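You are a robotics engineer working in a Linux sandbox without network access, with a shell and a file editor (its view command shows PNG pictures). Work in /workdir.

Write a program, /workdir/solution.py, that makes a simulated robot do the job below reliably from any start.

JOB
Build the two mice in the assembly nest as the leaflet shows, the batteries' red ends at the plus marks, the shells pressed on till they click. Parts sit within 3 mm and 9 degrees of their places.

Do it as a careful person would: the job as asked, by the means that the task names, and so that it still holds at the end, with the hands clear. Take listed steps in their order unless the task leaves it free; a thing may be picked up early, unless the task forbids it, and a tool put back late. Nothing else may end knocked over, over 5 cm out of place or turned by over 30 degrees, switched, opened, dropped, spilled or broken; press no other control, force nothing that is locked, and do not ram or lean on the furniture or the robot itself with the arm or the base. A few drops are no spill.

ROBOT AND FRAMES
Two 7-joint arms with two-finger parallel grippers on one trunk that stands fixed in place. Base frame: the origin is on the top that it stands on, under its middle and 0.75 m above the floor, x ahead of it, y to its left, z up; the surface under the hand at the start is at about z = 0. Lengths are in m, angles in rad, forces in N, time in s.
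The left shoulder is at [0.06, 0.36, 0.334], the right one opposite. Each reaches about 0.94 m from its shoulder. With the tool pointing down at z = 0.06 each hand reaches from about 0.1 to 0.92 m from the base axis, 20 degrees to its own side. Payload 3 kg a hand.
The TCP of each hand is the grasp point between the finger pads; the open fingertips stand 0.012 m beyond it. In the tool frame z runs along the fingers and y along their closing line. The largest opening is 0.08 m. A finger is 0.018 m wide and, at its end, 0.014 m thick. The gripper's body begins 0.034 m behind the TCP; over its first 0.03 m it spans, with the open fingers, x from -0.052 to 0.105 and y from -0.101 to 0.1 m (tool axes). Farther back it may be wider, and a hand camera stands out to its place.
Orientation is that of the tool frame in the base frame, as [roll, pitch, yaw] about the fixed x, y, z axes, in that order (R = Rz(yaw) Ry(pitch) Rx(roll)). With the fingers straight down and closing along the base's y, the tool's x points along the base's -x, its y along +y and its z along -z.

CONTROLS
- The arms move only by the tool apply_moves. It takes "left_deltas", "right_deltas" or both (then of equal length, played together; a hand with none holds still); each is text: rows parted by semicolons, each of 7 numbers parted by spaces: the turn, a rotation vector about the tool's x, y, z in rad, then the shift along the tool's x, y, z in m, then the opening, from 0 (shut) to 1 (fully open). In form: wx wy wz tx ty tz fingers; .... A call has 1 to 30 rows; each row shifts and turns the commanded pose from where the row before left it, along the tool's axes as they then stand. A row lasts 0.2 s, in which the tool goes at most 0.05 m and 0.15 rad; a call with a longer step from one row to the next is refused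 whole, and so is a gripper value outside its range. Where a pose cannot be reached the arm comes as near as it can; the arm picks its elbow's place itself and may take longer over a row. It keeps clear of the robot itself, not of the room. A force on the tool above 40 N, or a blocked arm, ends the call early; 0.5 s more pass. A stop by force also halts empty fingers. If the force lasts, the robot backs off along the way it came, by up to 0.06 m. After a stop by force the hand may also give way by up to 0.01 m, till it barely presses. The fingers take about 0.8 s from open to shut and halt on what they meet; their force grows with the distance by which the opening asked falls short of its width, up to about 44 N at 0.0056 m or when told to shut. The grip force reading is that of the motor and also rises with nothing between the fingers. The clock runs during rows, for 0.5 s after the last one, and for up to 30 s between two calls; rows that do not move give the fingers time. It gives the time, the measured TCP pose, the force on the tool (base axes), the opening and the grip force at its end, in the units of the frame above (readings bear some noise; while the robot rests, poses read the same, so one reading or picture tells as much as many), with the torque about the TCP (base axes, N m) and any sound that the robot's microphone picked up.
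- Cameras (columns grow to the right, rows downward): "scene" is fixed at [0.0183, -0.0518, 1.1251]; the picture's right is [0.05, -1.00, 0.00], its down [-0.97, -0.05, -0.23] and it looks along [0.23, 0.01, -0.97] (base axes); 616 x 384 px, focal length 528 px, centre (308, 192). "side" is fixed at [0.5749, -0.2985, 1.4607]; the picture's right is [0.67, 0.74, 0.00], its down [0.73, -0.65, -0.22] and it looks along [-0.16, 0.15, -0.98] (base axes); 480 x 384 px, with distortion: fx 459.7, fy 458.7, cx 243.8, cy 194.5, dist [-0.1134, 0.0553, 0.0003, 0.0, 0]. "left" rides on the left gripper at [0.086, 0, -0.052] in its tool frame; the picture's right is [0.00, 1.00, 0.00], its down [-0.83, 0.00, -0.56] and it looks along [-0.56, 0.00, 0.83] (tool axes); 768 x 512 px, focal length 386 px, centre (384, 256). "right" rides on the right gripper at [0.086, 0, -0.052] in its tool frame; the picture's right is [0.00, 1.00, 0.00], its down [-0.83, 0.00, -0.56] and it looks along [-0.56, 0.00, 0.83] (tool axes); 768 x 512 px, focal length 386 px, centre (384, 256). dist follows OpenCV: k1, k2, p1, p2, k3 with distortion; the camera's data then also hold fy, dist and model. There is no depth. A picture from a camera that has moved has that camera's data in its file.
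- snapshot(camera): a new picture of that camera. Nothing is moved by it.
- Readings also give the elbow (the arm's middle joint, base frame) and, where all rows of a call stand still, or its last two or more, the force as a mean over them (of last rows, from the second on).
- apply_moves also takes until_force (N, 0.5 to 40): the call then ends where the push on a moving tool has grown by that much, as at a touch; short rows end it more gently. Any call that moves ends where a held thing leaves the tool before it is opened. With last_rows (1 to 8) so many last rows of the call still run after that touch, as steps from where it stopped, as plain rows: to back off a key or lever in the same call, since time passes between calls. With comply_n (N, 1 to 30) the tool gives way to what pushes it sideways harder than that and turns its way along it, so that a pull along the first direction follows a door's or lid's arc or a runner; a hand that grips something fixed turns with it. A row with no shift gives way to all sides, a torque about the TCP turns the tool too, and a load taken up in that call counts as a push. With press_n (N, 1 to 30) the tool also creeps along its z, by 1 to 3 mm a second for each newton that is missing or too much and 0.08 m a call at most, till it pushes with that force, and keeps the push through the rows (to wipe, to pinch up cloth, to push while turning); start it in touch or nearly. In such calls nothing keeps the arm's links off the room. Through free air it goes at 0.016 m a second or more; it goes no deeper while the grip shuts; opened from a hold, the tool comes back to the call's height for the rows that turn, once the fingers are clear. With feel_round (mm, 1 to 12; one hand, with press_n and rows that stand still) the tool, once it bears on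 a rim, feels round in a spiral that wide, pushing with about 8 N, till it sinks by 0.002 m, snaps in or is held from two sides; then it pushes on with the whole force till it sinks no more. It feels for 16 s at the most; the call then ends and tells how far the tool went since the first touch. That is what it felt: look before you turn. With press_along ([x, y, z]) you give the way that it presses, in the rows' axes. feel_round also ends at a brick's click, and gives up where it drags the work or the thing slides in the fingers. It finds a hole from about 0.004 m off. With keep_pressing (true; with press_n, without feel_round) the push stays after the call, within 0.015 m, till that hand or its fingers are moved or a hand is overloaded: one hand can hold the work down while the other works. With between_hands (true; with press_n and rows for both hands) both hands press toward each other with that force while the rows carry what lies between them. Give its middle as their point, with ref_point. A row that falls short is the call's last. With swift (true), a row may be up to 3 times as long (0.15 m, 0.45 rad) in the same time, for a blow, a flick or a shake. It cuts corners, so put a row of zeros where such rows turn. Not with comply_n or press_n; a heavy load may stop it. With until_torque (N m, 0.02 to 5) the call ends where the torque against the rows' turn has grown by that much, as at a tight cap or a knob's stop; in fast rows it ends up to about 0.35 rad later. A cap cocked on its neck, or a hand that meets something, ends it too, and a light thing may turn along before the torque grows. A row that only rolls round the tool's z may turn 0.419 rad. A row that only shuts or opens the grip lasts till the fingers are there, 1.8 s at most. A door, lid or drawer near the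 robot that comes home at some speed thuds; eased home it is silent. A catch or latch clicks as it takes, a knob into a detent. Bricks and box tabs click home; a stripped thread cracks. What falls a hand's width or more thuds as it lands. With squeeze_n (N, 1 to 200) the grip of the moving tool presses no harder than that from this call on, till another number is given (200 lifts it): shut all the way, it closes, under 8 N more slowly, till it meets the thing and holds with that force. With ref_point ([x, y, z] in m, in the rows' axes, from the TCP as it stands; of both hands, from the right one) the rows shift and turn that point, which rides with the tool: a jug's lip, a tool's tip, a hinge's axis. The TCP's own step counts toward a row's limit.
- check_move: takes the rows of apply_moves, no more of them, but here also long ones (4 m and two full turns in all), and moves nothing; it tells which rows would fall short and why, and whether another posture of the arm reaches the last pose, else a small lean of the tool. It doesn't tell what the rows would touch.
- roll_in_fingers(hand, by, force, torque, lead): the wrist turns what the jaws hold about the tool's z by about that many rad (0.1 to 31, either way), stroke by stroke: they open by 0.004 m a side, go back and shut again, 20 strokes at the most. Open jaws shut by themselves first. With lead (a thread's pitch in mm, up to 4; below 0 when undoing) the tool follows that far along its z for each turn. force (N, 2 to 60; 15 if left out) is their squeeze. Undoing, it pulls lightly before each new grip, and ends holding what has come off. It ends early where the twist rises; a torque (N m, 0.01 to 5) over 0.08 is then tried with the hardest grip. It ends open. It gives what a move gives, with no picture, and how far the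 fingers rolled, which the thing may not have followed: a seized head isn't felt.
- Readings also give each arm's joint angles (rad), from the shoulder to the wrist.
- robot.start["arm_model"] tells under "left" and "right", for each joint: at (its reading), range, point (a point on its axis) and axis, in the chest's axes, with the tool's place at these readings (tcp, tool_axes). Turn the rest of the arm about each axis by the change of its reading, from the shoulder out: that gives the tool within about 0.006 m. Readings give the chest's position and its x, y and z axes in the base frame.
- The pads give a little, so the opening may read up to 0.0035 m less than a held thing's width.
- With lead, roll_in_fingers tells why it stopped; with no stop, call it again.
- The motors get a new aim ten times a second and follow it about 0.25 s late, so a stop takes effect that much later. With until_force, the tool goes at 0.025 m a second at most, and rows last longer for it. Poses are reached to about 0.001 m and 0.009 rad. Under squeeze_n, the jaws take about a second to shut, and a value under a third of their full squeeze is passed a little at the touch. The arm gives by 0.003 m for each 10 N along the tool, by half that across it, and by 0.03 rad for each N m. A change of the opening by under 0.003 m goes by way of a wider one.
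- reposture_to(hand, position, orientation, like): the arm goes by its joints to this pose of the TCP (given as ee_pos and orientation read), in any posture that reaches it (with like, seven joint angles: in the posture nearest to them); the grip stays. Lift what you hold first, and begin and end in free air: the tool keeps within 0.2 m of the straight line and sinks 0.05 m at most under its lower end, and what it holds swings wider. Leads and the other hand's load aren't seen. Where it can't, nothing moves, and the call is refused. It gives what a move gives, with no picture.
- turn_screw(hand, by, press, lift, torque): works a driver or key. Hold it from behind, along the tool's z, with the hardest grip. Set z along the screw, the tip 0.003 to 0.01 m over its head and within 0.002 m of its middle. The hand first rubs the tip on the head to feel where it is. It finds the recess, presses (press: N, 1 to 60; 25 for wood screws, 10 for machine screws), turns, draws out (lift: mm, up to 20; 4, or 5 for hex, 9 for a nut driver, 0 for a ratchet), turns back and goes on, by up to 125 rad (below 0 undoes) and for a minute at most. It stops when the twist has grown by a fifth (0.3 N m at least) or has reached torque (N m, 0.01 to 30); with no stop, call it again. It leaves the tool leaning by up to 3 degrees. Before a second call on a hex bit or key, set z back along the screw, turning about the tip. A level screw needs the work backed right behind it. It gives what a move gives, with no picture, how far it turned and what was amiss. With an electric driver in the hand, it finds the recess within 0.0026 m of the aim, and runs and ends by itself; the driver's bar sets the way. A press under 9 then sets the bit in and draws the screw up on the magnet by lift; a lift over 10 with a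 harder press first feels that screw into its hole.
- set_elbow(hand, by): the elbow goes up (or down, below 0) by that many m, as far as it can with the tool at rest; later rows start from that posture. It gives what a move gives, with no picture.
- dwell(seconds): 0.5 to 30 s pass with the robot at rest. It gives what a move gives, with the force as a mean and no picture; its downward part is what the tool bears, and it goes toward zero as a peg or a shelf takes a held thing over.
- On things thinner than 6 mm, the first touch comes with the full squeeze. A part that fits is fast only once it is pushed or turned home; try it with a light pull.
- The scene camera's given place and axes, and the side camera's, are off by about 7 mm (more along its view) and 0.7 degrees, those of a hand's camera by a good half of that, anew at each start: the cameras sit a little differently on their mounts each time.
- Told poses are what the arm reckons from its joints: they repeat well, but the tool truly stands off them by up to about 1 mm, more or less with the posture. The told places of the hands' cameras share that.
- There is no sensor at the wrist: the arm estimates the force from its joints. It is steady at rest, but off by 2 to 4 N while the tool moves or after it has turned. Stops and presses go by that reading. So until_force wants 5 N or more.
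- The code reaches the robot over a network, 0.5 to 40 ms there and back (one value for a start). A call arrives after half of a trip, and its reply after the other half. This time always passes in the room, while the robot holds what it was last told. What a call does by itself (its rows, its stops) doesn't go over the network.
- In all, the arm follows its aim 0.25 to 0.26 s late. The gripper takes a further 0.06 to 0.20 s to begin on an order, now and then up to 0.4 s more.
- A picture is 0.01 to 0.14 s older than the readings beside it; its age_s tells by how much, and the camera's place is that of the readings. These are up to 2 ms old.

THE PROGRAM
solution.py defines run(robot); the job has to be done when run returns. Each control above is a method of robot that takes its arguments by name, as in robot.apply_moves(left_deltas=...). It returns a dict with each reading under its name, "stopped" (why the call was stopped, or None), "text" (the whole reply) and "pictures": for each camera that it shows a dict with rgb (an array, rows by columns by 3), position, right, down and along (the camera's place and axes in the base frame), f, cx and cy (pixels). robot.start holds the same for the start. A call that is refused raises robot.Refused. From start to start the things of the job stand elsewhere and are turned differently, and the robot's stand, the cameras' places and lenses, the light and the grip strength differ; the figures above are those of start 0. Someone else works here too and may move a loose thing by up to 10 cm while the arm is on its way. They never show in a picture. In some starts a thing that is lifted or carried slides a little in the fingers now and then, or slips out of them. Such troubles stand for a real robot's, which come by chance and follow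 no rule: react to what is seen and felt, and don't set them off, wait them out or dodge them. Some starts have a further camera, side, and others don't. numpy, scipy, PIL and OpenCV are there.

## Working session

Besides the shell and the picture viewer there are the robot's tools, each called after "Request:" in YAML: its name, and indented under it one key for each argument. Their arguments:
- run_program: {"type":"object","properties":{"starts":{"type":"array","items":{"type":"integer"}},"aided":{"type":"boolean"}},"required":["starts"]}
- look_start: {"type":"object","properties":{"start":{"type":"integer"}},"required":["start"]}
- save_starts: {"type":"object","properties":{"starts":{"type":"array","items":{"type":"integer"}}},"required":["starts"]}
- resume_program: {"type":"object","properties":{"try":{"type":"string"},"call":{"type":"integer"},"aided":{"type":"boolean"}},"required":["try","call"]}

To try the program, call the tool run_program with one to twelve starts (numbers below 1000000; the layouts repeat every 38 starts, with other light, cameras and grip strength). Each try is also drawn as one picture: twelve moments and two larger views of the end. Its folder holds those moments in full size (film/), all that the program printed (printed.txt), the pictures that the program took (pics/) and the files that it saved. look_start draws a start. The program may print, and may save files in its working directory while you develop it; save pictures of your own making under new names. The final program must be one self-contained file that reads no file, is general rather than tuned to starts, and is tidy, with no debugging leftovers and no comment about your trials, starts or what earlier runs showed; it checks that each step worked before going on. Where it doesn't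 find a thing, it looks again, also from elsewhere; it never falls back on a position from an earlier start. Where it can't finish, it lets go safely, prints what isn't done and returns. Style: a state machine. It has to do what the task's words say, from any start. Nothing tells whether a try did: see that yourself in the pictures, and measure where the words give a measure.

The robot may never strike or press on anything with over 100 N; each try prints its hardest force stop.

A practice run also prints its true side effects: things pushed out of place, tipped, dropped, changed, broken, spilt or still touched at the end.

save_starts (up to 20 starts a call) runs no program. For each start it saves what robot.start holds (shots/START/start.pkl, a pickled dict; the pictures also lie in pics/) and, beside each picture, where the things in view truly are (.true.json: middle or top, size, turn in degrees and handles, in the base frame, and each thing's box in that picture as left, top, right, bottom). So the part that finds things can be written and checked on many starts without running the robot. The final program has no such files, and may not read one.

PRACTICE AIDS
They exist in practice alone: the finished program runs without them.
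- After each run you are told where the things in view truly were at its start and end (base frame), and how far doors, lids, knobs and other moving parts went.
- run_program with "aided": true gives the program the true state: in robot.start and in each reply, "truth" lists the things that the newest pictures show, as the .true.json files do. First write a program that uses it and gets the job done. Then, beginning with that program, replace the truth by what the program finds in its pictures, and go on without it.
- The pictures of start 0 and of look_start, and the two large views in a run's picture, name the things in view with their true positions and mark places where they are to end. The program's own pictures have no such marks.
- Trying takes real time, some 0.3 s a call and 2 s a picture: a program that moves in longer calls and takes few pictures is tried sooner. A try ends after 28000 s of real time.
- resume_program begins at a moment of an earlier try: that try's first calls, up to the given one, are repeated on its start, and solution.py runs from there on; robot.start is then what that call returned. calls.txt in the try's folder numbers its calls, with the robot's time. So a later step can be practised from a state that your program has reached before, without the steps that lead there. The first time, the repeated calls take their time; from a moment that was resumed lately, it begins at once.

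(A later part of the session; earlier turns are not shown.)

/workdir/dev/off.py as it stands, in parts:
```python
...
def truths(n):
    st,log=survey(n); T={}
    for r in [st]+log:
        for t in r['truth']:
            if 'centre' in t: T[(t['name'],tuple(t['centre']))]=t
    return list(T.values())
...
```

```bash
cd /workdir/dev; cat src/g_find.py t_find.py off.py common.py mods.py both.sh t_show.py; cat ../solution.py
```

```text
# ---------------------------------------------------------------- finding things

@functools.cache
def pattern(mesh, roll):
    """Spots that a mesh shows from above, as (paint, weight, spots): the most telling paint first, a ring round it last."""
    rest = resting(mesh, roll)
    points = apply(rest, mesh.points)
    low, high = points.min(0), points.max(0)
    step = np.sqrt(np.prod((high - low)[:2])) / 30
    rim = min(2 * MM + 0.25 * high[2], 0.015)
    grid = np.stack(np.meshgrid(*(np.arange(a - rim - 3 * step, b + rim + 3 * step, step) for a, b in zip(low, high[:2]))), -1)
    above = View(None, (1e4, 0.5, 0.5), shift(z=10) @ turn("x", 180), [])
    pixels = above.project(level(grid.reshape(-1, 2), 0))
    depth, _, paint, owner = above.cast(pixels, [(mesh, rest)])
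    inside = (owner == 0) & (paint > 0)
    away = ndimage.distance_transform_edt(~inside.reshape(grid.shape[:2])).ravel() * step
    spots = apply(above.pose, above.rays(pixels) * np.where(inside, depth, 10 - min(high[2] / 2, 0.01))[:, None])
    paints, counts = np.unique(paint[inside], return_counts=True)
    shares = np.sqrt(counts) / np.sqrt(counts).sum()
    telling = counts * np.linalg.norm(tone(PAINT_COLOURS[paints]) - tone(PAINT_COLOURS[0]), axis=1) ** 2
    groups = [(paints[k], shares[k], inside & (paint == paints[k])) for k in np.argsort(-telling)]
    groups.append((groups[0][0], -0.6, (away > rim) & (away < rim + 2 * step)))
    random = np.random.default_rng(0)
    return [(paint, weight, apply(inverse(rest), random.permutation(spots[chosen])[:int(50 * abs(weight)) + 2]))
            for paint, weight, chosen in groups]


def resting(mesh, roll):
    """The pose of a mesh that is rolled about its y and rests on the level z = 0, its middle over the origin."""
    rolled = turn("y", roll) @ shift(*-mesh.centre)
    return shift(z=-apply(rolled, mesh.points)[:, 2].min()) @ rolled


def likeness(view, mesh, pose, roll=0):
    """How well the colours in a view fit a mesh at a pose."""
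    means = [sample(view.evidence(paint), view.project(apply(pose, spots))).mean() for paint, _, spots in pattern(mesh, roll)]
    return weigh(means, mesh, roll)


def weigh(means, mesh, roll):
    """One score from the evidence for each part of a pattern; without its most telling paint it is nothing."""
    return np.minimum(2 * means[0], 1) * sum(mean * np.float32(weight) for mean, (_, weight, _) in zip(means, pattern(mesh, roll)))


class Search:
    """A search for things in a few views, in which some known things are blanked out."""

    def __init__(self, views, blanked, others=()):
        self.views = [(view, view.covered(view.fingers + scene_of(blanked))) for view in views]
        self.others = list(blanked) + list(others)

    def _plan(self, paint, origin, cell, shape):
        """The evidence for a paint on a level grid; near views count most."""
        total, weight = np.full(shape, 1e-7, np.float32), np.full(shape, 1e-6, np.float32)
        x, y = (origin[k] + cell * np.arange(shape[k], dtype=np.float32) for k in (0, 1))
        for view, covered in self.views:
            local = inverse(view.pose)[:3] @ np.array([(0, cell, 0, 0), (cell, 0, 0, 0), (*origin, 1)]).T
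            lens = np.array([(view.focal, 0, view.middle[0]), (0, view.focal, view.middle[1]), (0, 0, 1)])
            free, evidence = (cv2.warpPerspective(image, lens @ local, shape[::-1], flags=cv2.INTER_LINEAR | cv2.WARP_INVERSE_MAP)
                              for image in ((~covered).astype(np.float32), view.evidence(paint)))
            ahead = local[2, 0] * np.arange(shape[1]) + local[2, 1] * np.arange(shape[0])[:, None] + local[2, 2] > 0
            place = view.pose[:3, 3].tolist()
            worth = (free > 0.99) * ahead * (0.1 / ((x[:, None] - place[0]) ** 2 + (y - place[1]) ** 2 + place[2] ** 2)) ** 5
            total, weight = total + worth * evidence, weight + worth
        return (total / weight).astype(np.float32)

    def _seeds(self, kind, roll, area, count):
        """Poses within an area (two corners) at which the colours suggest a kind of thing, best first."""
        mesh, rest = kind.mesh, resting(kind.mesh, roll)
        size = np.ptp(apply(rest, mesh.points), axis=0)[:2].min()
        cell = np.clip(size / 14, 2 * MM, 6 * MM)
        low, border = np.array(area[0]), int((mesh.radius + 0.03) / cell)
        rows, columns = ((area[1] - low) / cell).astype(int) + 1
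        shape = rows + 2 * border, columns + 2 * border
        plan = functools.cache(lambda paint, z: self._plan(paint, (*(low - border * cell), z * 2 * cell), cell, shape))

        def mean(paint, spots):
            cells = (spots / (cell, cell, 2 * cell)).round().astype(int) + (border, border, 0)
            return sum(plan(paint, z)[i:i + rows, j:j + columns] for i, j, z in cells) / len(cells)

        turned = [turn("z", yaw) @ rest for yaw in kind.yaws]
        scores = np.array([weigh([mean(paint, apply(pose, spots)) for paint, _, spots in pattern(mesh, roll)], mesh, roll)
                           for pose in turned])
        seeds, reach, least = [], int(0.7 * size / cell) + 1, max(0.12, 0.45 * scores.max())
        for _ in range(count):
            _, i, j = np.unravel_index(scores.argmax(), scores.shape)
            if scores[:, i, j].max() < least:
                break
            window = scores[:, max(i - reach, 0):i + reach + 1, max(j - reach, 0):j + reach + 1]
            enough = 0.75 * window.max()
            while window.max() > enough:
                which, k, m = np.unravel_index(window.argmax(), window.shape)
                seeds.append(shift(*(low + cell * np.array([max(i - reach, 0) + k, max(j - reach, 0) + m]))) @ turned[which])
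                window[np.cos((np.array(kind.yaws) - kind.yaws[which]) * DEG) > 0.6] = 0
            window[:] = 0
        return seeds

    def _clearest(self, mesh, roll, pose):
        """The nearest view that shows all of a thing, or else the nearest few that show some of it."""
        spots = apply(pose, np.vstack([spots for _, weight, spots in pattern(mesh, roll) if weight > 0]))
        shares = []
        for view, covered in sorted(self.views, key=lambda pair: np.linalg.norm(pair[0].pose[:3, 3] - spots.mean(0))):
            pixels = view.project(spots)
            column, row = pixels[view.inside(pixels)].astype(int).T
            shares.append(((~covered[row, column]).sum() / len(spots), view))
            if shares[-1][0] > 0.9:
                return [view]
        return [view for share, view in sorted(shares, key=lambda pair: -pair[0])[:2] if share > 0.15]

    def settle(self, kind, pose, roll=0):
        """The thing that the views show at about this pose."""
        mesh, centre = kind.mesh, apply(pose, kind.mesh.centre)
        others, views = nearby(self.others, centre, mesh.radius), self._clearest(mesh, roll, pose)
        if not views:
            return Thing(kind.name, mesh, pose)
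        pixel = np.linalg.norm(views[0].pose[:3, 3] - centre) / views[0].focal
        reach = int(np.clip((0.003 + mesh.radius / 8) / pixel, 5, 18))

        def attempt(seed, rise, tilt):
            found, score = fit(mesh, seed, views, scene_of(others), (8, 8, rise, tilt, tilt, 10), (reach, 4, 2))
            return Thing(kind.name, mesh, found, score + max(likeness(view, mesh, found, roll) for view in views))

        best = attempt(pose, 0.7, 0.4)
        if kind.perches and best.score < 1.25 and any(clearance(centre[None], mesh.radius, [other]) < 0 for other in others):
            for seed in [best.pose] + [about(centre, turn("z", way) @ turn("y", 18) @ turn("z", -way)) @ pose for way in range(0, 360, 60)]:
                toward = views[0].pose[:3, 3] - centre
                leaning = attempt(shift(*toward * 0.005 / toward[2]) @ seed, 6, 8)
                best = leaning if leaning.score > best.score + 0.03 else best
        return best

    def candidates(self, kind, area, count):
        """Things of a kind that may lie in an area, each with its score."""
        for roll in kind.rolls:
            for pose in self._seeds(kind, roll, area, count):
                yield self.settle(kind, shift(z=support(self.others, apply(pose, kind.mesh.centre))) @ pose, roll)


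def overlap(a, b):
    """Whether the middle of either thing lies over the other."""
    def over(one, other):
        spot = apply(inverse(other.pose), np.r_[one.centre[:2], other.centre[2]])
        return (np.abs(spot - other.mesh.centre) < (other.mesh.high - other.mesh.low) / 2 + 2 * MM).all()
    return over(a, b) or over(b, a)


def scene_of(things):
    return [(thing.mesh, thing.pose) for thing in things]


def nearby(things, point, distance):
    return [thing for thing in things if np.linalg.norm(thing.centre - point) < thing.mesh.radius + distance + 0.03]


def support(things, point):
    """The height of the nest or holder under a point."""
    above = View(None, (1e4, 0.5, 0.5), shift(*point[:2], 1) @ turn("x", 180), [])
    depth = above.cast(np.array([(0.0, 0.0), (40, 40), (-40, -40)]), scene_of(thing for thing in things if thing.kind in ("nest", "holder")))[0]
    return max(1 - np.median(depth), 0)
from off import *
from types import SimpleNamespace as NS
FULL,HALF=range(0,360,15),range(0,180,15)
def K(name,mesh,yaws,rolls=(0,),perches=False): return NS(name=name,mesh=mesh,yaws=yaws,rolls=rolls,perches=perches)
KINDS=[K('leaflet',leaflet_mesh(),range(-9,10,3)),K('nest',nest_mesh(),range(-20,21,5)),K('holder',holder_mesh(),range(-90,90,8)),K('board',board_mesh(),FULL,perches=True),
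 K('white base',base_mesh('white'),FULL),K('blue base',base_mesh('blue'),FULL),K('white shell',shell_mesh('white',1),FULL),K('blue shell',shell_mesh('blue',1),FULL),K('white cover',shell_mesh('white',-1),FULL),K('blue cover',shell_mesh('blue',-1),FULL),
 K('battery',battery_mesh(),FULL,perches=True),K('receiver',receiver_mesh(),range(0,360,30),(0,90))]
TN={'leaflet':'leaflet','holder':'parts holder','board':'circuit board','white base':'white mouse base','blue base':'blue mouse base','white shell':'white button shell','blue shell':'blue button shell','white cover':'white battery cover','blue cover':'blue battery cover','battery':'red-tipped battery','receiver':'small receiver'}
def calibrate(views,mount):
    vs=[View(v.rgb,(v.focal,*(v.middle+.5)),DOWN@mount,[]) for v in views]; m=fingers_mesh(80); sl=(4,4,4,.4,.4,.4)
    fs=[fit(m,DOWN@mount@shift(*d)@inverse(mount),vs[:2],[],sl,(24,8,3),home=DOWN) for d in [(0,0,0)]+list(np.vstack([np.eye(3),-np.eye(3)])*.006)]
    pose,score=fit(m,max(fs,key=lambda f:f[1])[0],vs,[],sl,(3,2),home=DOWN)
    return inverse(pose)@DOWN@mount,score,np.array([g[1] for g in fs])
def prep(n):
    rig,V=replay_views(n)
    for a in rig.arms:
        a.mount,sc,al=calibrate([v for b,T,v in V if b is a],NOM)
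        if sc<.55 or (al>.5).sum()<3: print('CAL',n,a.name,'%.2f'%sc,al)
    for a,T,v in V: v.pose=T@a.mount
    return rig,[v for a,T,v in V]
KD={k.name:k for k in KINDS}
TIERS=(('nest',),('leaflet',),('holder',),('board',),('white base','blue base','white shell','blue shell','white cover','blue cover'),('battery',),('receiver',))
def findall(rig,views):
    known=[]; rej={}; area=((.05,-.6),(.5,.5))
    for tier in TIERS:
        sup=[t for t in known if t.kind in('nest','holder')] if KD[tier[0]].perches else []
        s=Search(views,rig.space.fixed[2:]+[t for t in known if t not in sup],sup)
        cnt=2 if tier[0] in('holder','board','battery','receiver') else 1
        C=[c for k in tier for c in s.candidates(KD[k],((.52,y-.1),(.64,y+.1)) if k=='leaflet' else area,(2 if k in('nest','leaflet') else 4))]; got=[]
        for c in sorted(C,key=lambda c:-c.score):
            if c.score<.6 or any(overlap(c,g) for g in got): continue
            if sum(g.kind==c.kind for g in got)<cnt: got.append(c)
            else: rej.setdefault(c.kind,c.score)
        known+=got
        if tier[0]=='nest': y=got[0].pose[1,3]; area=((-.02,y-.56),(.68,y+.57))
    return known,rej
def report(n,known,rej,t):
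    TR=truths(n); out=[]
    for th in known:
        c=th.centre; cand=[u for u in TR if u['name']==TN.get(th.kind)]; e=''
        if cand and not(th.kind=='leaflet' and c[1]>cand[0]['centre'][1]+.4):
            u=min(cand,key=lambda u:np.hypot(*(c[:2]-u['centre'][:2]))); d=np.hypot(*(c[:2]-u['centre'][:2]))/MM; dy=(np.degrees(np.arctan2(-th.pose[0,1],th.pose[1,1]))-90-u['yaw']+180)%360-180
            if th.kind in('holder','receiver'): dy=(dy+90)%180-90
            if d>5 or abs(dy)>10: e=' !%.0fmm %.0fdeg(%.2f,%.2f)t%d'%(d,dy,c[0],c[1],u['tilt'])
        if e or th.score<.9 or rej.get(th.kind,0)>th.score-.25: out.append('%s %.2f/%.2f%s'%(''.join(w[:3] for w in th.kind.split()),th.score,rej.get(th.kind,0),e))
    for u in TR:
        if u['name'] in TN.values() and not any(TN.get(t.kind)==u['name'] and np.hypot(*(t.centre[:2]-u['centre'][:2]))<.03 for t in known): out.append('MISS %s %s'%(u['name'],u['centre']))
    print(n,len(known),'%.0fs'%t,'; '.join(out),flush=True)
if __name__=='__main__':
  for n in map(int,sys.argv[1:]):
    t0=time.time(); rig,views=prep(n); known,rej=findall(rig,views); report(n,known,rej,time.time()-t0)
    pickle.dump([(t.kind,t.pose,t.score) for t in known],open(f'/workdir/survey/found{n}.pkl','wb'))
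"""offline access to surveys"""
import mods,pickle,os,cv2,time,sys,numpy as np
S=mods.load_src(os.environ.get('UPTO','z')); globals().update({k:v for k,v in S.__dict__.items() if not k.startswith('__')})
from common import tile,label,load,survey,save
np.set_printoptions(suppress=True,linewidth=200,precision=2)
def d6(a,b):
    s=step_of(inverse(a)@b); return np.r_[s[:3]/MM,s[3:]/DEG]
class Replay:
    Refused=KeyError
    def __init__(s,n): s.start,s.log=survey(n); s.k=0
    def snapshot(s,camera): s.k+=1; return s.log[s.k-1]
def draw(view,items,size=420,half=None,gamma=.7):
    es=[Edges(view,m,p,o+view.fingers,2) for m,p,o in items]; px=np.vstack([e.pixels for e in es]+[view.project(apply(items[0][1],items[0][0].points))])
    lo,hi=px.min(0),px.max(0); c=(lo+hi)/2; half=half or (hi-lo).max()/2+10; s=size/2/half
    M=np.array([[-s,0,(c[0]+half)*s],[0,-s,(c[1]+half)*s]])
    im=cv2.warpAffine(view.rgb,M,(size,size),flags=cv2.INTER_CUBIC); im=(255*np.clip(im/2.3,0,1)**gamma).astype(np.uint8)
    for e,(m,p,o) in zip(es,items):
        if len(e.points):
            w=nearest_edges(e.offsets,e.strength,np.zeros(len(e.points)),2.)[1]
            for q,k in zip(e.pixels@M[:,:2].T+M[:,2],w): cv2.circle(im,tuple((q*16).astype(int)),10,(0,255,0) if k>.3 else (255,0,0),-1,cv2.LINE_AA,4)
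    return im
NOM=np.eye(4); NOM[:3,:3]=Rotation.from_matrix(np.array([[0,-.828,-.5607],[1,0,0],[0,-.5607,.828]])).as_matrix(); NOM[:3,3]=[.086,0,-.052]
HT={'left':np.r_[.6e-3,3.89e-3,-3.6e-3,np.radians([-.12,-.053,.028])],'right':np.r_[-1.53e-3,-3.33e-3,-.4e-3,np.radians([-.049,.231,.216])]}
def truths(n):
    st,log=survey(n); T={}
    for r in [st]+log:
        for t in r['truth']:
            if 'centre' in t: T[(t['name'],tuple(t['centre']))]=t
    return list(T.values())
def replay_views(n,rig=None):
    rb=Replay(n); rig=Rig(rb); V=[]
    for r in rb.log:
        (k,p),=r['pictures'].items(); a=rig.arms[k=='right']; a.pose=camera_pose(p)@inverse(NOM); a.mount=NOM; a.width=.08
        V.append((a,a.pose,rig.look(a)))
    return rig,V
import pickle, json, glob, os, numpy as np, cv2
def load(s): return pickle.load(open(f'/workdir/shots/{s}/start.pkl','rb'))
def truth(s):
    out={}
    allt=[]
    for f in sorted(glob.glob(f'/workdir/shots/{s}/pics/*.true.json')):
        for t in json.load(open(f))['things']:
            k=(t['name'],tuple(t['centre'])) if 'centre' in t else (t['name'],)
            if k not in out: out[k]=t
    return list(out.values())
def save(name,rgb,scale=1,interp=cv2.INTER_CUBIC):
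    if scale!=1: rgb=cv2.resize(rgb,None,fx=scale,fy=scale,interpolation=interp)
    cv2.imwrite('/workdir/v/'+name+'.png',rgb[...,::-1] if rgb.ndim==3 else rgb)
def tile(ims,cols):
    h=max(i.shape[0] for i in ims); w=max(i.shape[1] for i in ims)
    rows=(len(ims)+cols-1)//cols
    o=np.zeros((rows*h,cols*w,3),np.uint8)
    for k,i in enumerate(ims):
        if i.ndim==2: i=np.dstack([i]*3)
        o[k//cols*h:k//cols*h+i.shape[0],k%cols*w:k%cols*w+i.shape[1]]=i
    return o
def label(im,t):
    im=np.ascontiguousarray(im.copy()); cv2.putText(im,str(t),(4,16),cv2.FONT_HERSHEY_SIMPLEX,0.55,(255,255,0),2); return im
def log(run): return pickle.load(open(glob.glob(f'/workdir/runs/{run:03d}_*/log.pkl')[0],'rb'))
def proj(p,X):
    d=np.atleast_2d(X)-p['position']; z=d@p['along']
    return np.c_[p['cx']+p['f']*(d@p['right'])/z,p['cy']+p['f']*(d@p['down'])/z]
def crop(p,X,half,scale,gamma=.7):
    u,v=proj(p,X)[0]
    M=np.array([[-scale,0,(u+half)*scale],[0,-scale,(v+half)*scale]])
    im=cv2.warpAffine(p['rgb'],M,(int(2*half*scale),)*2,flags=cv2.INTER_CUBIC)
    return (255*(im/255.)**gamma).astype(np.uint8)
def survey(n):
    st,log=pickle.load(open(f'/workdir/survey/{n}.pkl','rb')); return st,log
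"""load the src modules into one namespace"""
import glob,os,types
def load_src(upto='z',skip=''):
    m=types.ModuleType('sol'); import sys; sys.modules['sol']=m
    for f in sorted(glob.glob('/workdir/dev/src/*.py')):
        k=os.path.basename(f)[0]
        if k<=upto and k not in skip: exec(compile(open(f).read(),f,'exec'),m.__dict__)
    return m
#!/bin/bash
# usage: both.sh script args... : runs halves in parallel
export OMP_NUM_THREADS=1 OPENBLAS_NUM_THREADS=1; s=$1; shift; A=("$@"); h=$(( (${#A[@]}+1)/2 ))
python $s "${A[@]:0:$h}" > /tmp/a.txt 2>&1 & python $s "${A[@]:$h}" > /tmp/b.txt 2>&1; wait; cat /tmp/a.txt /tmp/b.txt
from t_find import *
ims=[]
for arg in sys.argv[1:]:
    n,kind,i=arg.split(','); n=int(n); rig,views=prep(n); F=[Thing(k,KD[k].mesh,p,s) for k,p,s in pickle.load(open(f'/workdir/survey/found{n}.pkl','rb'))]
    if i[0]=='t':
        u=[u for u in truths(n) if u['name']==TN[kind]][int(i[1])]; m=KD[kind].mesh; t=Thing(kind,m,shift(*u['centre'])@turn('z',u['yaw']+90)@shift(*-m.centre))
    else: t=[t for t in F if t.kind==kind][int(i)]
    s=Search(views,rig.space.fixed[2:]); vs=s._clearest(t.mesh,0,t.pose)
    for v in vs[:2]: ims.append(label(draw(v,[(t.mesh,t.pose,[])],size=380,half=None if kind!='leaflet' else 400),arg))
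save('a',tile(ims,4))
import sys; sys.path.insert(0,'/workdir/dev')
from lab import *
import time
def camera_at(x,y,z,yaw,tilt=0):
    return shift(x,y,z)@turn('x',tilt)@turn('z',yaw)@turn('x',180)
def run(robot):
    n=int(os.getcwd().split('start')[-1]); t0=time.time(); log=[]
    class R_:
        start=robot.start; Refused=robot.Refused
        def __getattr__(_,k):
            f=getattr(robot,k)
            def g(**kw):
                r=f(**kw)
                if k=='snapshot': log.append(r)
                if k=='reposture_to':
                    e=np.abs(np.array(r[kw['hand']+'_joint angles'])-kw['like']).max()
                    if e>.05: print('joint err',e)
                return r
            return g
    rig=Rig(R_()); L,R=rig.arms
    for a in rig.arms:
        rig.slide(a,shift(z=max(0,.38-a.pose[2,3]))@a.aim,pace=.04,rest=0); a.mount=NOM
    try:
        for a,views in((L,((.36,.55,0),(.38,.3,0),(.33,.08,0))),(R,((.33,-.13,0),(.38,-.34,0),(.38,-.39,-28)))):
            for x,y,t in views:
                rig.go(a,[camera_at(x,y,.43,yaw,t)@inverse(a.mount) for yaw in (0,180)]); rig.look(a)
            if a is L: rig.go(a,[shift(.4,a.shoulder[1],.6)@DOWN])
        if n==0:
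            rig.space.tall=[]
            for x,y in((.3,-.42),(.26,-.40),(.22,-.42),(.2,-.46)):
                try: rig.go(R,[shift(x,y,.125)@turn('z',yaw)@turn('y',t)@DOWN for yaw in range(0,360,45) for t in (0,)])
                except Setback as e: print(e); continue
                q=R.joints.copy(); T=R.aim; print('r %.2f'%np.hypot(x-.06,y+.36),q)
                rig.slide(R,shift(z=-.05)@T,pace=.01); print('  dn',R.joints-q,d6(R.aim,R.pose),rig.last['stopped'])
                rig.slide(R,shift(z=-.055)@T,pace=.001,until_force=8); print('  dn',R.joints-q,d6(R.aim,R.pose),rig.last['stopped'])
                rig.slide(R,T); print('  up',R.joints-q,d6(R.aim,R.pose),rig.last['stopped'])
    finally:
        pickle.dump((robot.start,log),open(f'/workdir/survey/{n}.pkl','wb')); print('t',round(time.time()-t0))
```

```bash
cd /workdir/dev; cat lab.py; cat t_a.py; ls ../runs ../survey; ls ../shots/0 ../shots/0/*
```

```text
"""physical experiments on start 0 (known hand-eye)"""
import mods,pickle,os,cv2,numpy as np
S=mods.load_src('f'); globals().update({k:v for k,v in S.__dict__.items() if not k.startswith('__')})
from common import tile,label,load
np.set_printoptions(suppress=True,linewidth=200,precision=2)
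NOM=np.eye(4); NOM[:3,:3]=Rotation.from_matrix(np.array([[0,-.828,-.5607],[1,0,0],[0,-.5607,.828]])).as_matrix(); NOM[:3,3]=[.086,0,-.052]
HT={'left':np.r_[.6e-3,3.89e-3,-3.6e-3,np.radians([-.12,-.053,.028])],'right':np.r_[-1.53e-3,-3.33e-3,-.4e-3,np.radians([-.049,.231,.216])]}
def F(x,y,z,yaw): return shift(x,y,z)@turn('z',yaw)
def d6(a,b):
    s=step_of(inverse(a)@b); return np.r_[s[:3]/MM,s[3:]/DEG]
def draw(view,items,size=420,half=None,gamma=.7):
    """items: (mesh,pose,others)"""
    es=[EdgeSearch(view,m,p,o+view.fingers,2) for m,p,o in items]; px=np.vstack([e.pixels for e in es]+[view.project(apply(items[0][1],items[0][0].points))])
    lo,hi=px.min(0),px.max(0); c=(lo+hi)/2; half=half or (hi-lo).max()/2+10; s=size/2/half
    M=np.array([[-s,0,(c[0]+half)*s],[0,-s,(c[1]+half)*s]])
    im=cv2.warpAffine(view.rgb,M,(size,size),flags=cv2.INTER_CUBIC); im=(255*np.clip(im/2.3,0,1)**gamma).astype(np.uint8)
    for e,(m,p,o) in zip(es,items):
        if len(e.points):
            w=e.match(apply(inverse(view.pose)@p,e.points),2.)[1]
            for q,k in zip(e.pixels@M[:,:2].T+M[:,2],w): cv2.circle(im,tuple((q*16).astype(int)),10,(0,255,0) if k>.3 else (255,0,0),-1,cv2.LINE_AA,4)
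    return im
MESH=dict(wbase=base_mesh('white'),bbase=base_mesh('blue'),board=board_mesh(),wheel=wheel_mesh(),bat=battery_mesh(),rx=receiver_mesh(),wshell=shell_mesh('white',1),bshell=shell_mesh('blue',1),wcover=shell_mesh('white',-1),bcover=shell_mesh('blue',-1),nest=nest_mesh(),holder=holder_mesh())
def world0():
    W=dict(nest=F(.3648,-.06,0,0),holder1=F(.1853,.1349,0,6.5),holder2=F(.202,-.278,0,-3),wbase=F(.3715,.1589,0,0),bbase=F(.1512,-.0457,0,-98),board1=F(.4941,.3231,0,101.6),board2=F(.352,-.063,.008,185),
      wheel1=F(.1853,.1349,.0258,6.5),wheel2=F(.202,-.278,.0258,-3),bat1=F(.59,.208,.0052,225),bat2=F(.457,-.506,.0052,72),rx1=F(.2573,.0925,0,-21),rx2=F(.235,-.154,0,-81),
      wshell=F(.3528,.2889,0,-134.1),bshell=F(.3584,-.2795,0,75.5),wcover=F(.3853,.3748,0,-59.9),bcover=F(.214,-.473,0,91)@shift(.0263))
    return W
class Lab:
    def __init__(s,robot,state=None):
        s0=load(0); st=robot.start
        class R:
            start=s0; Refused=robot.Refused
            def __getattr__(_,k):
                f=getattr(robot,k)
                def g(**kw): s.n+=1; return f(**kw)
                return g
        s.n=0; s.rig=Rig(R()); s.rig.read(st); s.L,s.R=s.rig.arms; s.ims=[]; s.views=[]
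        for a in s.rig.arms: a.mount=NOM@pose_of(HT[a.name]); a.opening=a.width; a.aim=a.pose; a.tint=unit(np.median(s0['pictures'][a.name]['rgb'][200:].reshape(-1,3),0))*3**.5
        s.W=world0()
        if state: s.W,s.n=pickle.load(open(f'/workdir/dev/state_{state}.pkl','rb'))
    def mark(s,name): pickle.dump((s.W,s.n),open(f'/workdir/dev/state_{name}.pkl','wb')); print('MARK',name,s.n)
    def m(s,k): return MESH[k.rstrip('12')]
    def others(s,k,r=.25): return [(s.m(j),p) for j,p in s.W.items() if j!=k and np.linalg.norm(p[:2,3]-s.W[k][:2,3])<r]
    def go(s,a,T):
        s.rig.go(a,[T])
    def look(s,a,tag):
        v=s.rig.look(a); s.views.append((tag,v.rgb.astype('f2'),v.pose,a.pose,a.width,dict(s.W))); return v
    def fit(s,k,v,slack,axes=None,reaches=(8,4,2)):
        slack=np.r_[np.array(slack[:3])*MM,np.array(slack[3:])*DEG]
        r=fit(s.m(k),s.W[k],[v],s.others(k),slack,reaches,axes); print('  fit',k,d6(s.W[k],r.pose),'%.2f'%r.score,int(r.length)); s.W[k]=r.pose; return r
    def show(s,v,tag,*ks): s.ims.append(label(draw(v,[(s.m(k),s.W[k],s.others(k)) for k in ks]),tag))
    def say(s,a,t):
        r=s.rig.last; ex={k:str(v)[:60] for k,v in r.items() if not k.startswith(('left','right','chest','stopped in')) and k not in('text','pictures','time_s','truth') and v}
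        print('  ',t,'z %.1f'%(a.pose[2,3]/MM),'lag',d6(a.aim,a.pose)[:3],'F',a.force,'w %.1f'%(a.width/MM),'g',r[a.name+'_grip_force'],ex)
    def pick(s,a,k,G,width,squeeze=200,gap=.012):
        print('PICK',k); rig=s.rig; T=s.W[k]@G
        rig.jaws(a,OPEN); s.go(a,shift(z=.11-T[2,3])@T); rig.slide(a,shift(z=.045)@T)
        v=s.look(a,'pre '+k); s.fit(k,v,(3,3,.2,.2,.2,5),reaches=(10,5,2)); T=s.W[k]@G; s.show(v,'pre',k)
        a.opening=min(OPEN,width+gap); rig.slide(a,shift(z=.02)@T,rest=3); rig.slide(a,T,pace=.005,until_force=8); s.say(a,'down '+str(d6(T,a.pose)))
        a.grip=inverse(a.pose)@s.W[k]; rig.jaws(a,0,squeeze); s.say(a,'shut'); a.held=k
        rig.slide(a,shift(z=.11-T[2,3])@T); s.say(a,'up'); s.inhand(a,'held')
    def inhand(s,a,tag,v=None):
        k=a.held; s.W[k]=a.pose@a.grip; v=v or s.look(a,tag+' '+k); s.fit(k,v,(1,.5,.3,1,2,1.5),a.pose[:3,:3],(3,2)); a.grip=inverse(a.pose)@s.W[k]; s.show(v,tag,k); return v
    def hover(s,a,on,seat,h):
        """on: name of the target thing; returns tool pose at the seat"""
        k=a.held; T=s.W[on]@seat@inverse(a.grip); s.go(a,shift(z=.12-T[2,3])@T); s.rig.slide(a,shift(z=h)@T)
        s.W[k]=a.pose@a.grip; v=s.look(a,'hover '+k); s.fit(k,v,(.5,.3,.3,.5,1,.5),a.pose[:3,:3],(2,2))
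        s.fit(on,v,(1.5,1.5,.3,.3,.3,1)); s.show(v,'hover',k,on); return s.W[on]@seat@inverse(a.grip)
    def push(s,a,T,above,beyond,force,pace=.001):
        s.rig.slide(a,shift(z=above)@T); s.say(a,'above '+str(d6(T,a.pose)))
        s.rig.slide(a,shift(z=-beyond)@T,pace=pace,until_force=force); s.say(a,'pushed '+str(d6(T,a.pose)))
    def release(s,a,on,seat,gap=.008):
        k=a.held; s.rig.jaws(a,a.width+gap); s.say(a,'open'); a.held=None; s.rig.slide(a,shift(z=.035)@a.aim); s.rig.jaws(a,OPEN)
        s.W[k]=s.W[on]@seat; v=s.look(a,'after '+k); s.fit(k,v,(2,2,2,3,3,3)); s.show(v,'after',k); s.rig.slide(a,shift(z=.12-a.pose[2,3])@a.aim)
    def park(s,a): s.go(a,F(.33,a.shoulder[1]*1.6,.36,np.sign(a.shoulder[1])*40)@DOWN)
    def done(s):
        pass
        if s.ims: cv2.imwrite('/workdir/v/lab.png',tile(s.ims,4)[...,::-1])
        pickle.dump(s.views,open('views.pkl','wb'))
def G(x,tip,yaw=0): return shift(x*MM,0,tip*MM+TIP)@turn('z',yaw)@DOWN
SEAT=dict(wbase=shift(0,.055,.0198),bbase=shift(0,-.055,.0198),board=shift(.0192,0,.0105),wheel=shift(.00795,0,.0146),bat=shift(-.016,0,.0132),rx=shift(-.035,0,.008),shell=shift(z=.006))
from t_find import *
ims=[]
print({k:tone(np.array(v)).round(1).tolist() for k,v in PAINTS.items()})
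for n,kind,c,roll in((0,'leaflet',(.613,-.057),0),(3,'leaflet',(.619,.05),0),(9,'receiver',(.286,-.098),90)):
    rig,views=prep(n); F=[Thing(k,KD[k].mesh,p,s) for k,p,s in pickle.load(open(f'/workdir/survey/found{n}.pkl','rb'))]
    s=Search(views,rig.space.fixed[2:]+[t for t in F if t.kind in('nest','holder')]); k=KD[kind]; c=np.array(c)
    C=sorted([s.settle(k,p,roll) for p in s._seeds(k,roll,(c-.02,c+.02),1)],key=lambda t:-t.score)
    t=C[0] if C else Thing(kind,k.mesh,shift(*c)@resting(k.mesh,roll)); v=s._clearest(k.mesh,roll,t.pose)[0]
    print(n,kind,['%.2f'%t.score for t in C],'like %.2f'%likeness(v,k.mesh,t.pose,roll),[(PAINT_NAMES[p],'%.2f'%w,'%.2f'%sample(v.evidence(p),v.project(apply(t.pose,sp))).mean()) for p,w,sp in pattern(k.mesh,roll)],np.median(sample(v.rgb,v.project(apply(t.pose,pattern(k.mesh,roll)[0][2]))),axis=0))
    ims.append(label(draw(v,[(t.mesh,t.pose,[])],size=300),n))
save('a',tile(ims,4))
../runs:
003_start0
004_start0
005_start14
005_start33
005_start7
006_start0
007_start0
008_start0
009_start0
010_start0
011_start0
012_start0
013_start0
014_start0
015_start1
015_start10
015_start11
015_start12
015_start2
015_start3
015_start4
015_start5
015_start6
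015_start7
015_start8
015_start9

../survey:
0.pkl
1.pkl
10.pkl
11.pkl
12.pkl
2.pkl
3.pkl
4.pkl
5.pkl
6.pkl
7.pkl
8.pkl
9.pkl
found0.pkl
found1.pkl
found10.pkl
found11.pkl
found12.pkl
found2.pkl
found3.pkl
found4.pkl
found5.pkl
found6.pkl
found7.pkl
found8.pkl
found9.pkl
../shots/0/start.pkl

../shots/0:
pics
start.pkl

../shots/0/pics:
000_left.json
000_left.png
000_left.true.json
000_right.json
000_right.png
000_right.true.json
000_scene.json
000_scene.png
000_scene.true.json
000_side.json
000_side.png
000_side.true.json
```

View /workdir/start0/pics/000_scene.png

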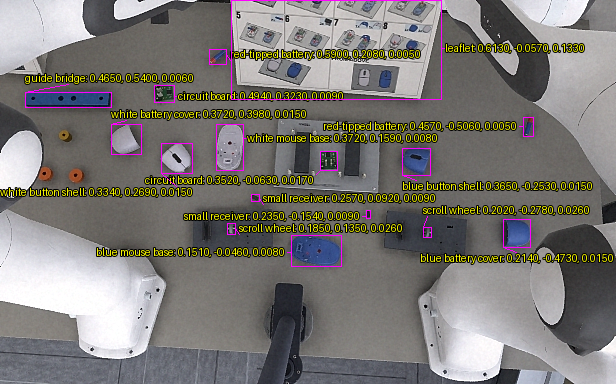

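```bash
cd /workdir/dev; python - <<'E'
from off import *
for t in truths(9): print({k:v for k,v in t.items() if k not in ('box',)})
E
```

```text
{'name': 'white mouse base', 'centre': [0.303, 0.241, 0.008], 'size': [0.057, 0.106, 0.016], 'yaw': -59.0, 'tilt': 0, 'foot_top_z': [0.0, 0.017]}
{'name': 'circuit board', 'centre': [0.276, 0.454, 0.009], 'size': [0.036, 0.041, 0.017], 'yaw': -105.0, 'tilt': 0, 'foot_top_z': [0.0, 0.017]}
{'name': 'scroll wheel', 'centre': [0.148, 0.172, 0.026], 'size': [0.017, 0.021, 0.021], 'yaw': -107.0, 'tilt': 9, 'foot_top_z': [0.014, 0.038]}
{'name': 'red-tipped battery', 'centre': [0.177, -0.119, 0.005], 'size': [0.044, 0.01, 0.01], 'yaw': -41.0, 'tilt': 0, 'foot_top_z': [0.0, 0.01]}
{'name': 'small receiver', 'centre': [0.222, 0.051, 0.009], 'size': [0.016, 0.008, 0.018], 'yaw': 123.0, 'tilt': 0, 'foot_top_z': [0.0, 0.019]}
{'name': 'blue mouse base', 'centre': [0.436, -0.142, 0.008], 'size': [0.057, 0.106, 0.016], 'yaw': -75.0, 'tilt': 0, 'foot_top_z': [0.0, 0.017]}
{'name': 'circuit board', 'centre': [0.164, -0.189, 0.009], 'size': [0.036, 0.041, 0.017], 'yaw': -146.0, 'tilt': 0, 'foot_top_z': [0.0, 0.017]}
{'name': 'scroll wheel', 'centre': [0.273, -0.201, 0.026], 'size': [0.017, 0.021, 0.021], 'yaw': -93.0, 'tilt': 9, 'foot_top_z': [0.014, 0.038]}
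{'name': 'red-tipped battery', 'centre': [0.385, -0.25, 0.005], 'size': [0.044, 0.01, 0.01], 'yaw': -121.0, 'tilt': 0, 'foot_top_z': [0.0, 0.01]}
{'name': 'small receiver', 'centre': [0.286, -0.098, 0.004], 'size': [0.016, 0.008, 0.018], 'yaw': -52.0, 'tilt': 90, 'foot_top_z': [0.0, 0.008]}
{'name': 'white button shell', 'centre': [0.517, 0.332, 0.015], 'size': [0.057, 0.051, 0.03], 'yaw': 71.0, 'tilt': 0, 'foot_top_z': [0.0, 0.03]}
{'name': 'white battery cover', 'centre': [0.503, 0.433, 0.015], 'size': [0.057, 0.054, 0.031], 'yaw': -179.0, 'tilt': 0, 'foot_top_z': [0.0, 0.031]}
{'name': 'blue button shell', 'centre': [0.464, -0.261, 0.015], 'size': [0.057, 0.051, 0.03], 'yaw': 83.0, 'tilt': 0, 'foot_top_z': [0.0, 0.03]}
{'name': 'blue battery cover', 'centre': [0.218, -0.024, 0.015], 'size': [0.057, 0.054, 0.031], 'yaw': 31.0, 'tilt': 0, 'foot_top_z': [0.0, 0.031]}
{'name': 'leaflet', 'centre': [0.608, -0.001, 0.133], 'size': [0.42, 0.193, 0.265], 'yaw': -90.0, 'tilt': 0, 'foot_top_z': [0.0, 0.265]}
{'name': 'parts holder', 'centre': [0.273, -0.201, 0.014], 'size': [0.17, 0.08, 0.028], 'yaw': -93.0, 'tilt': 0, 'foot_top_z': [0.0, 0.029]}
{'name': 'ring weight', 'centre': [0.375, 0.63, 0.009], 'size': [0.022, 0.022, 0.018], 'yaw': 90.0, 'tilt': 0, 'foot_top_z': [0.0, 0.018]}
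{'name': 'thumb nut', 'centre': [0.285, 0.59, 0.008], 'size': [0.03, 0.03, 0.015], 'yaw': 90.0, 'tilt': 0, 'foot_top_z': [0.0, 0.015]}
{'name': 'parts holder', 'centre': [0.148, 0.173, 0.014], 'size': [0.17, 0.08, 0.028], 'yaw': -107.0, 'tilt': 0, 'foot_top_z': [0.0, 0.029]}
```

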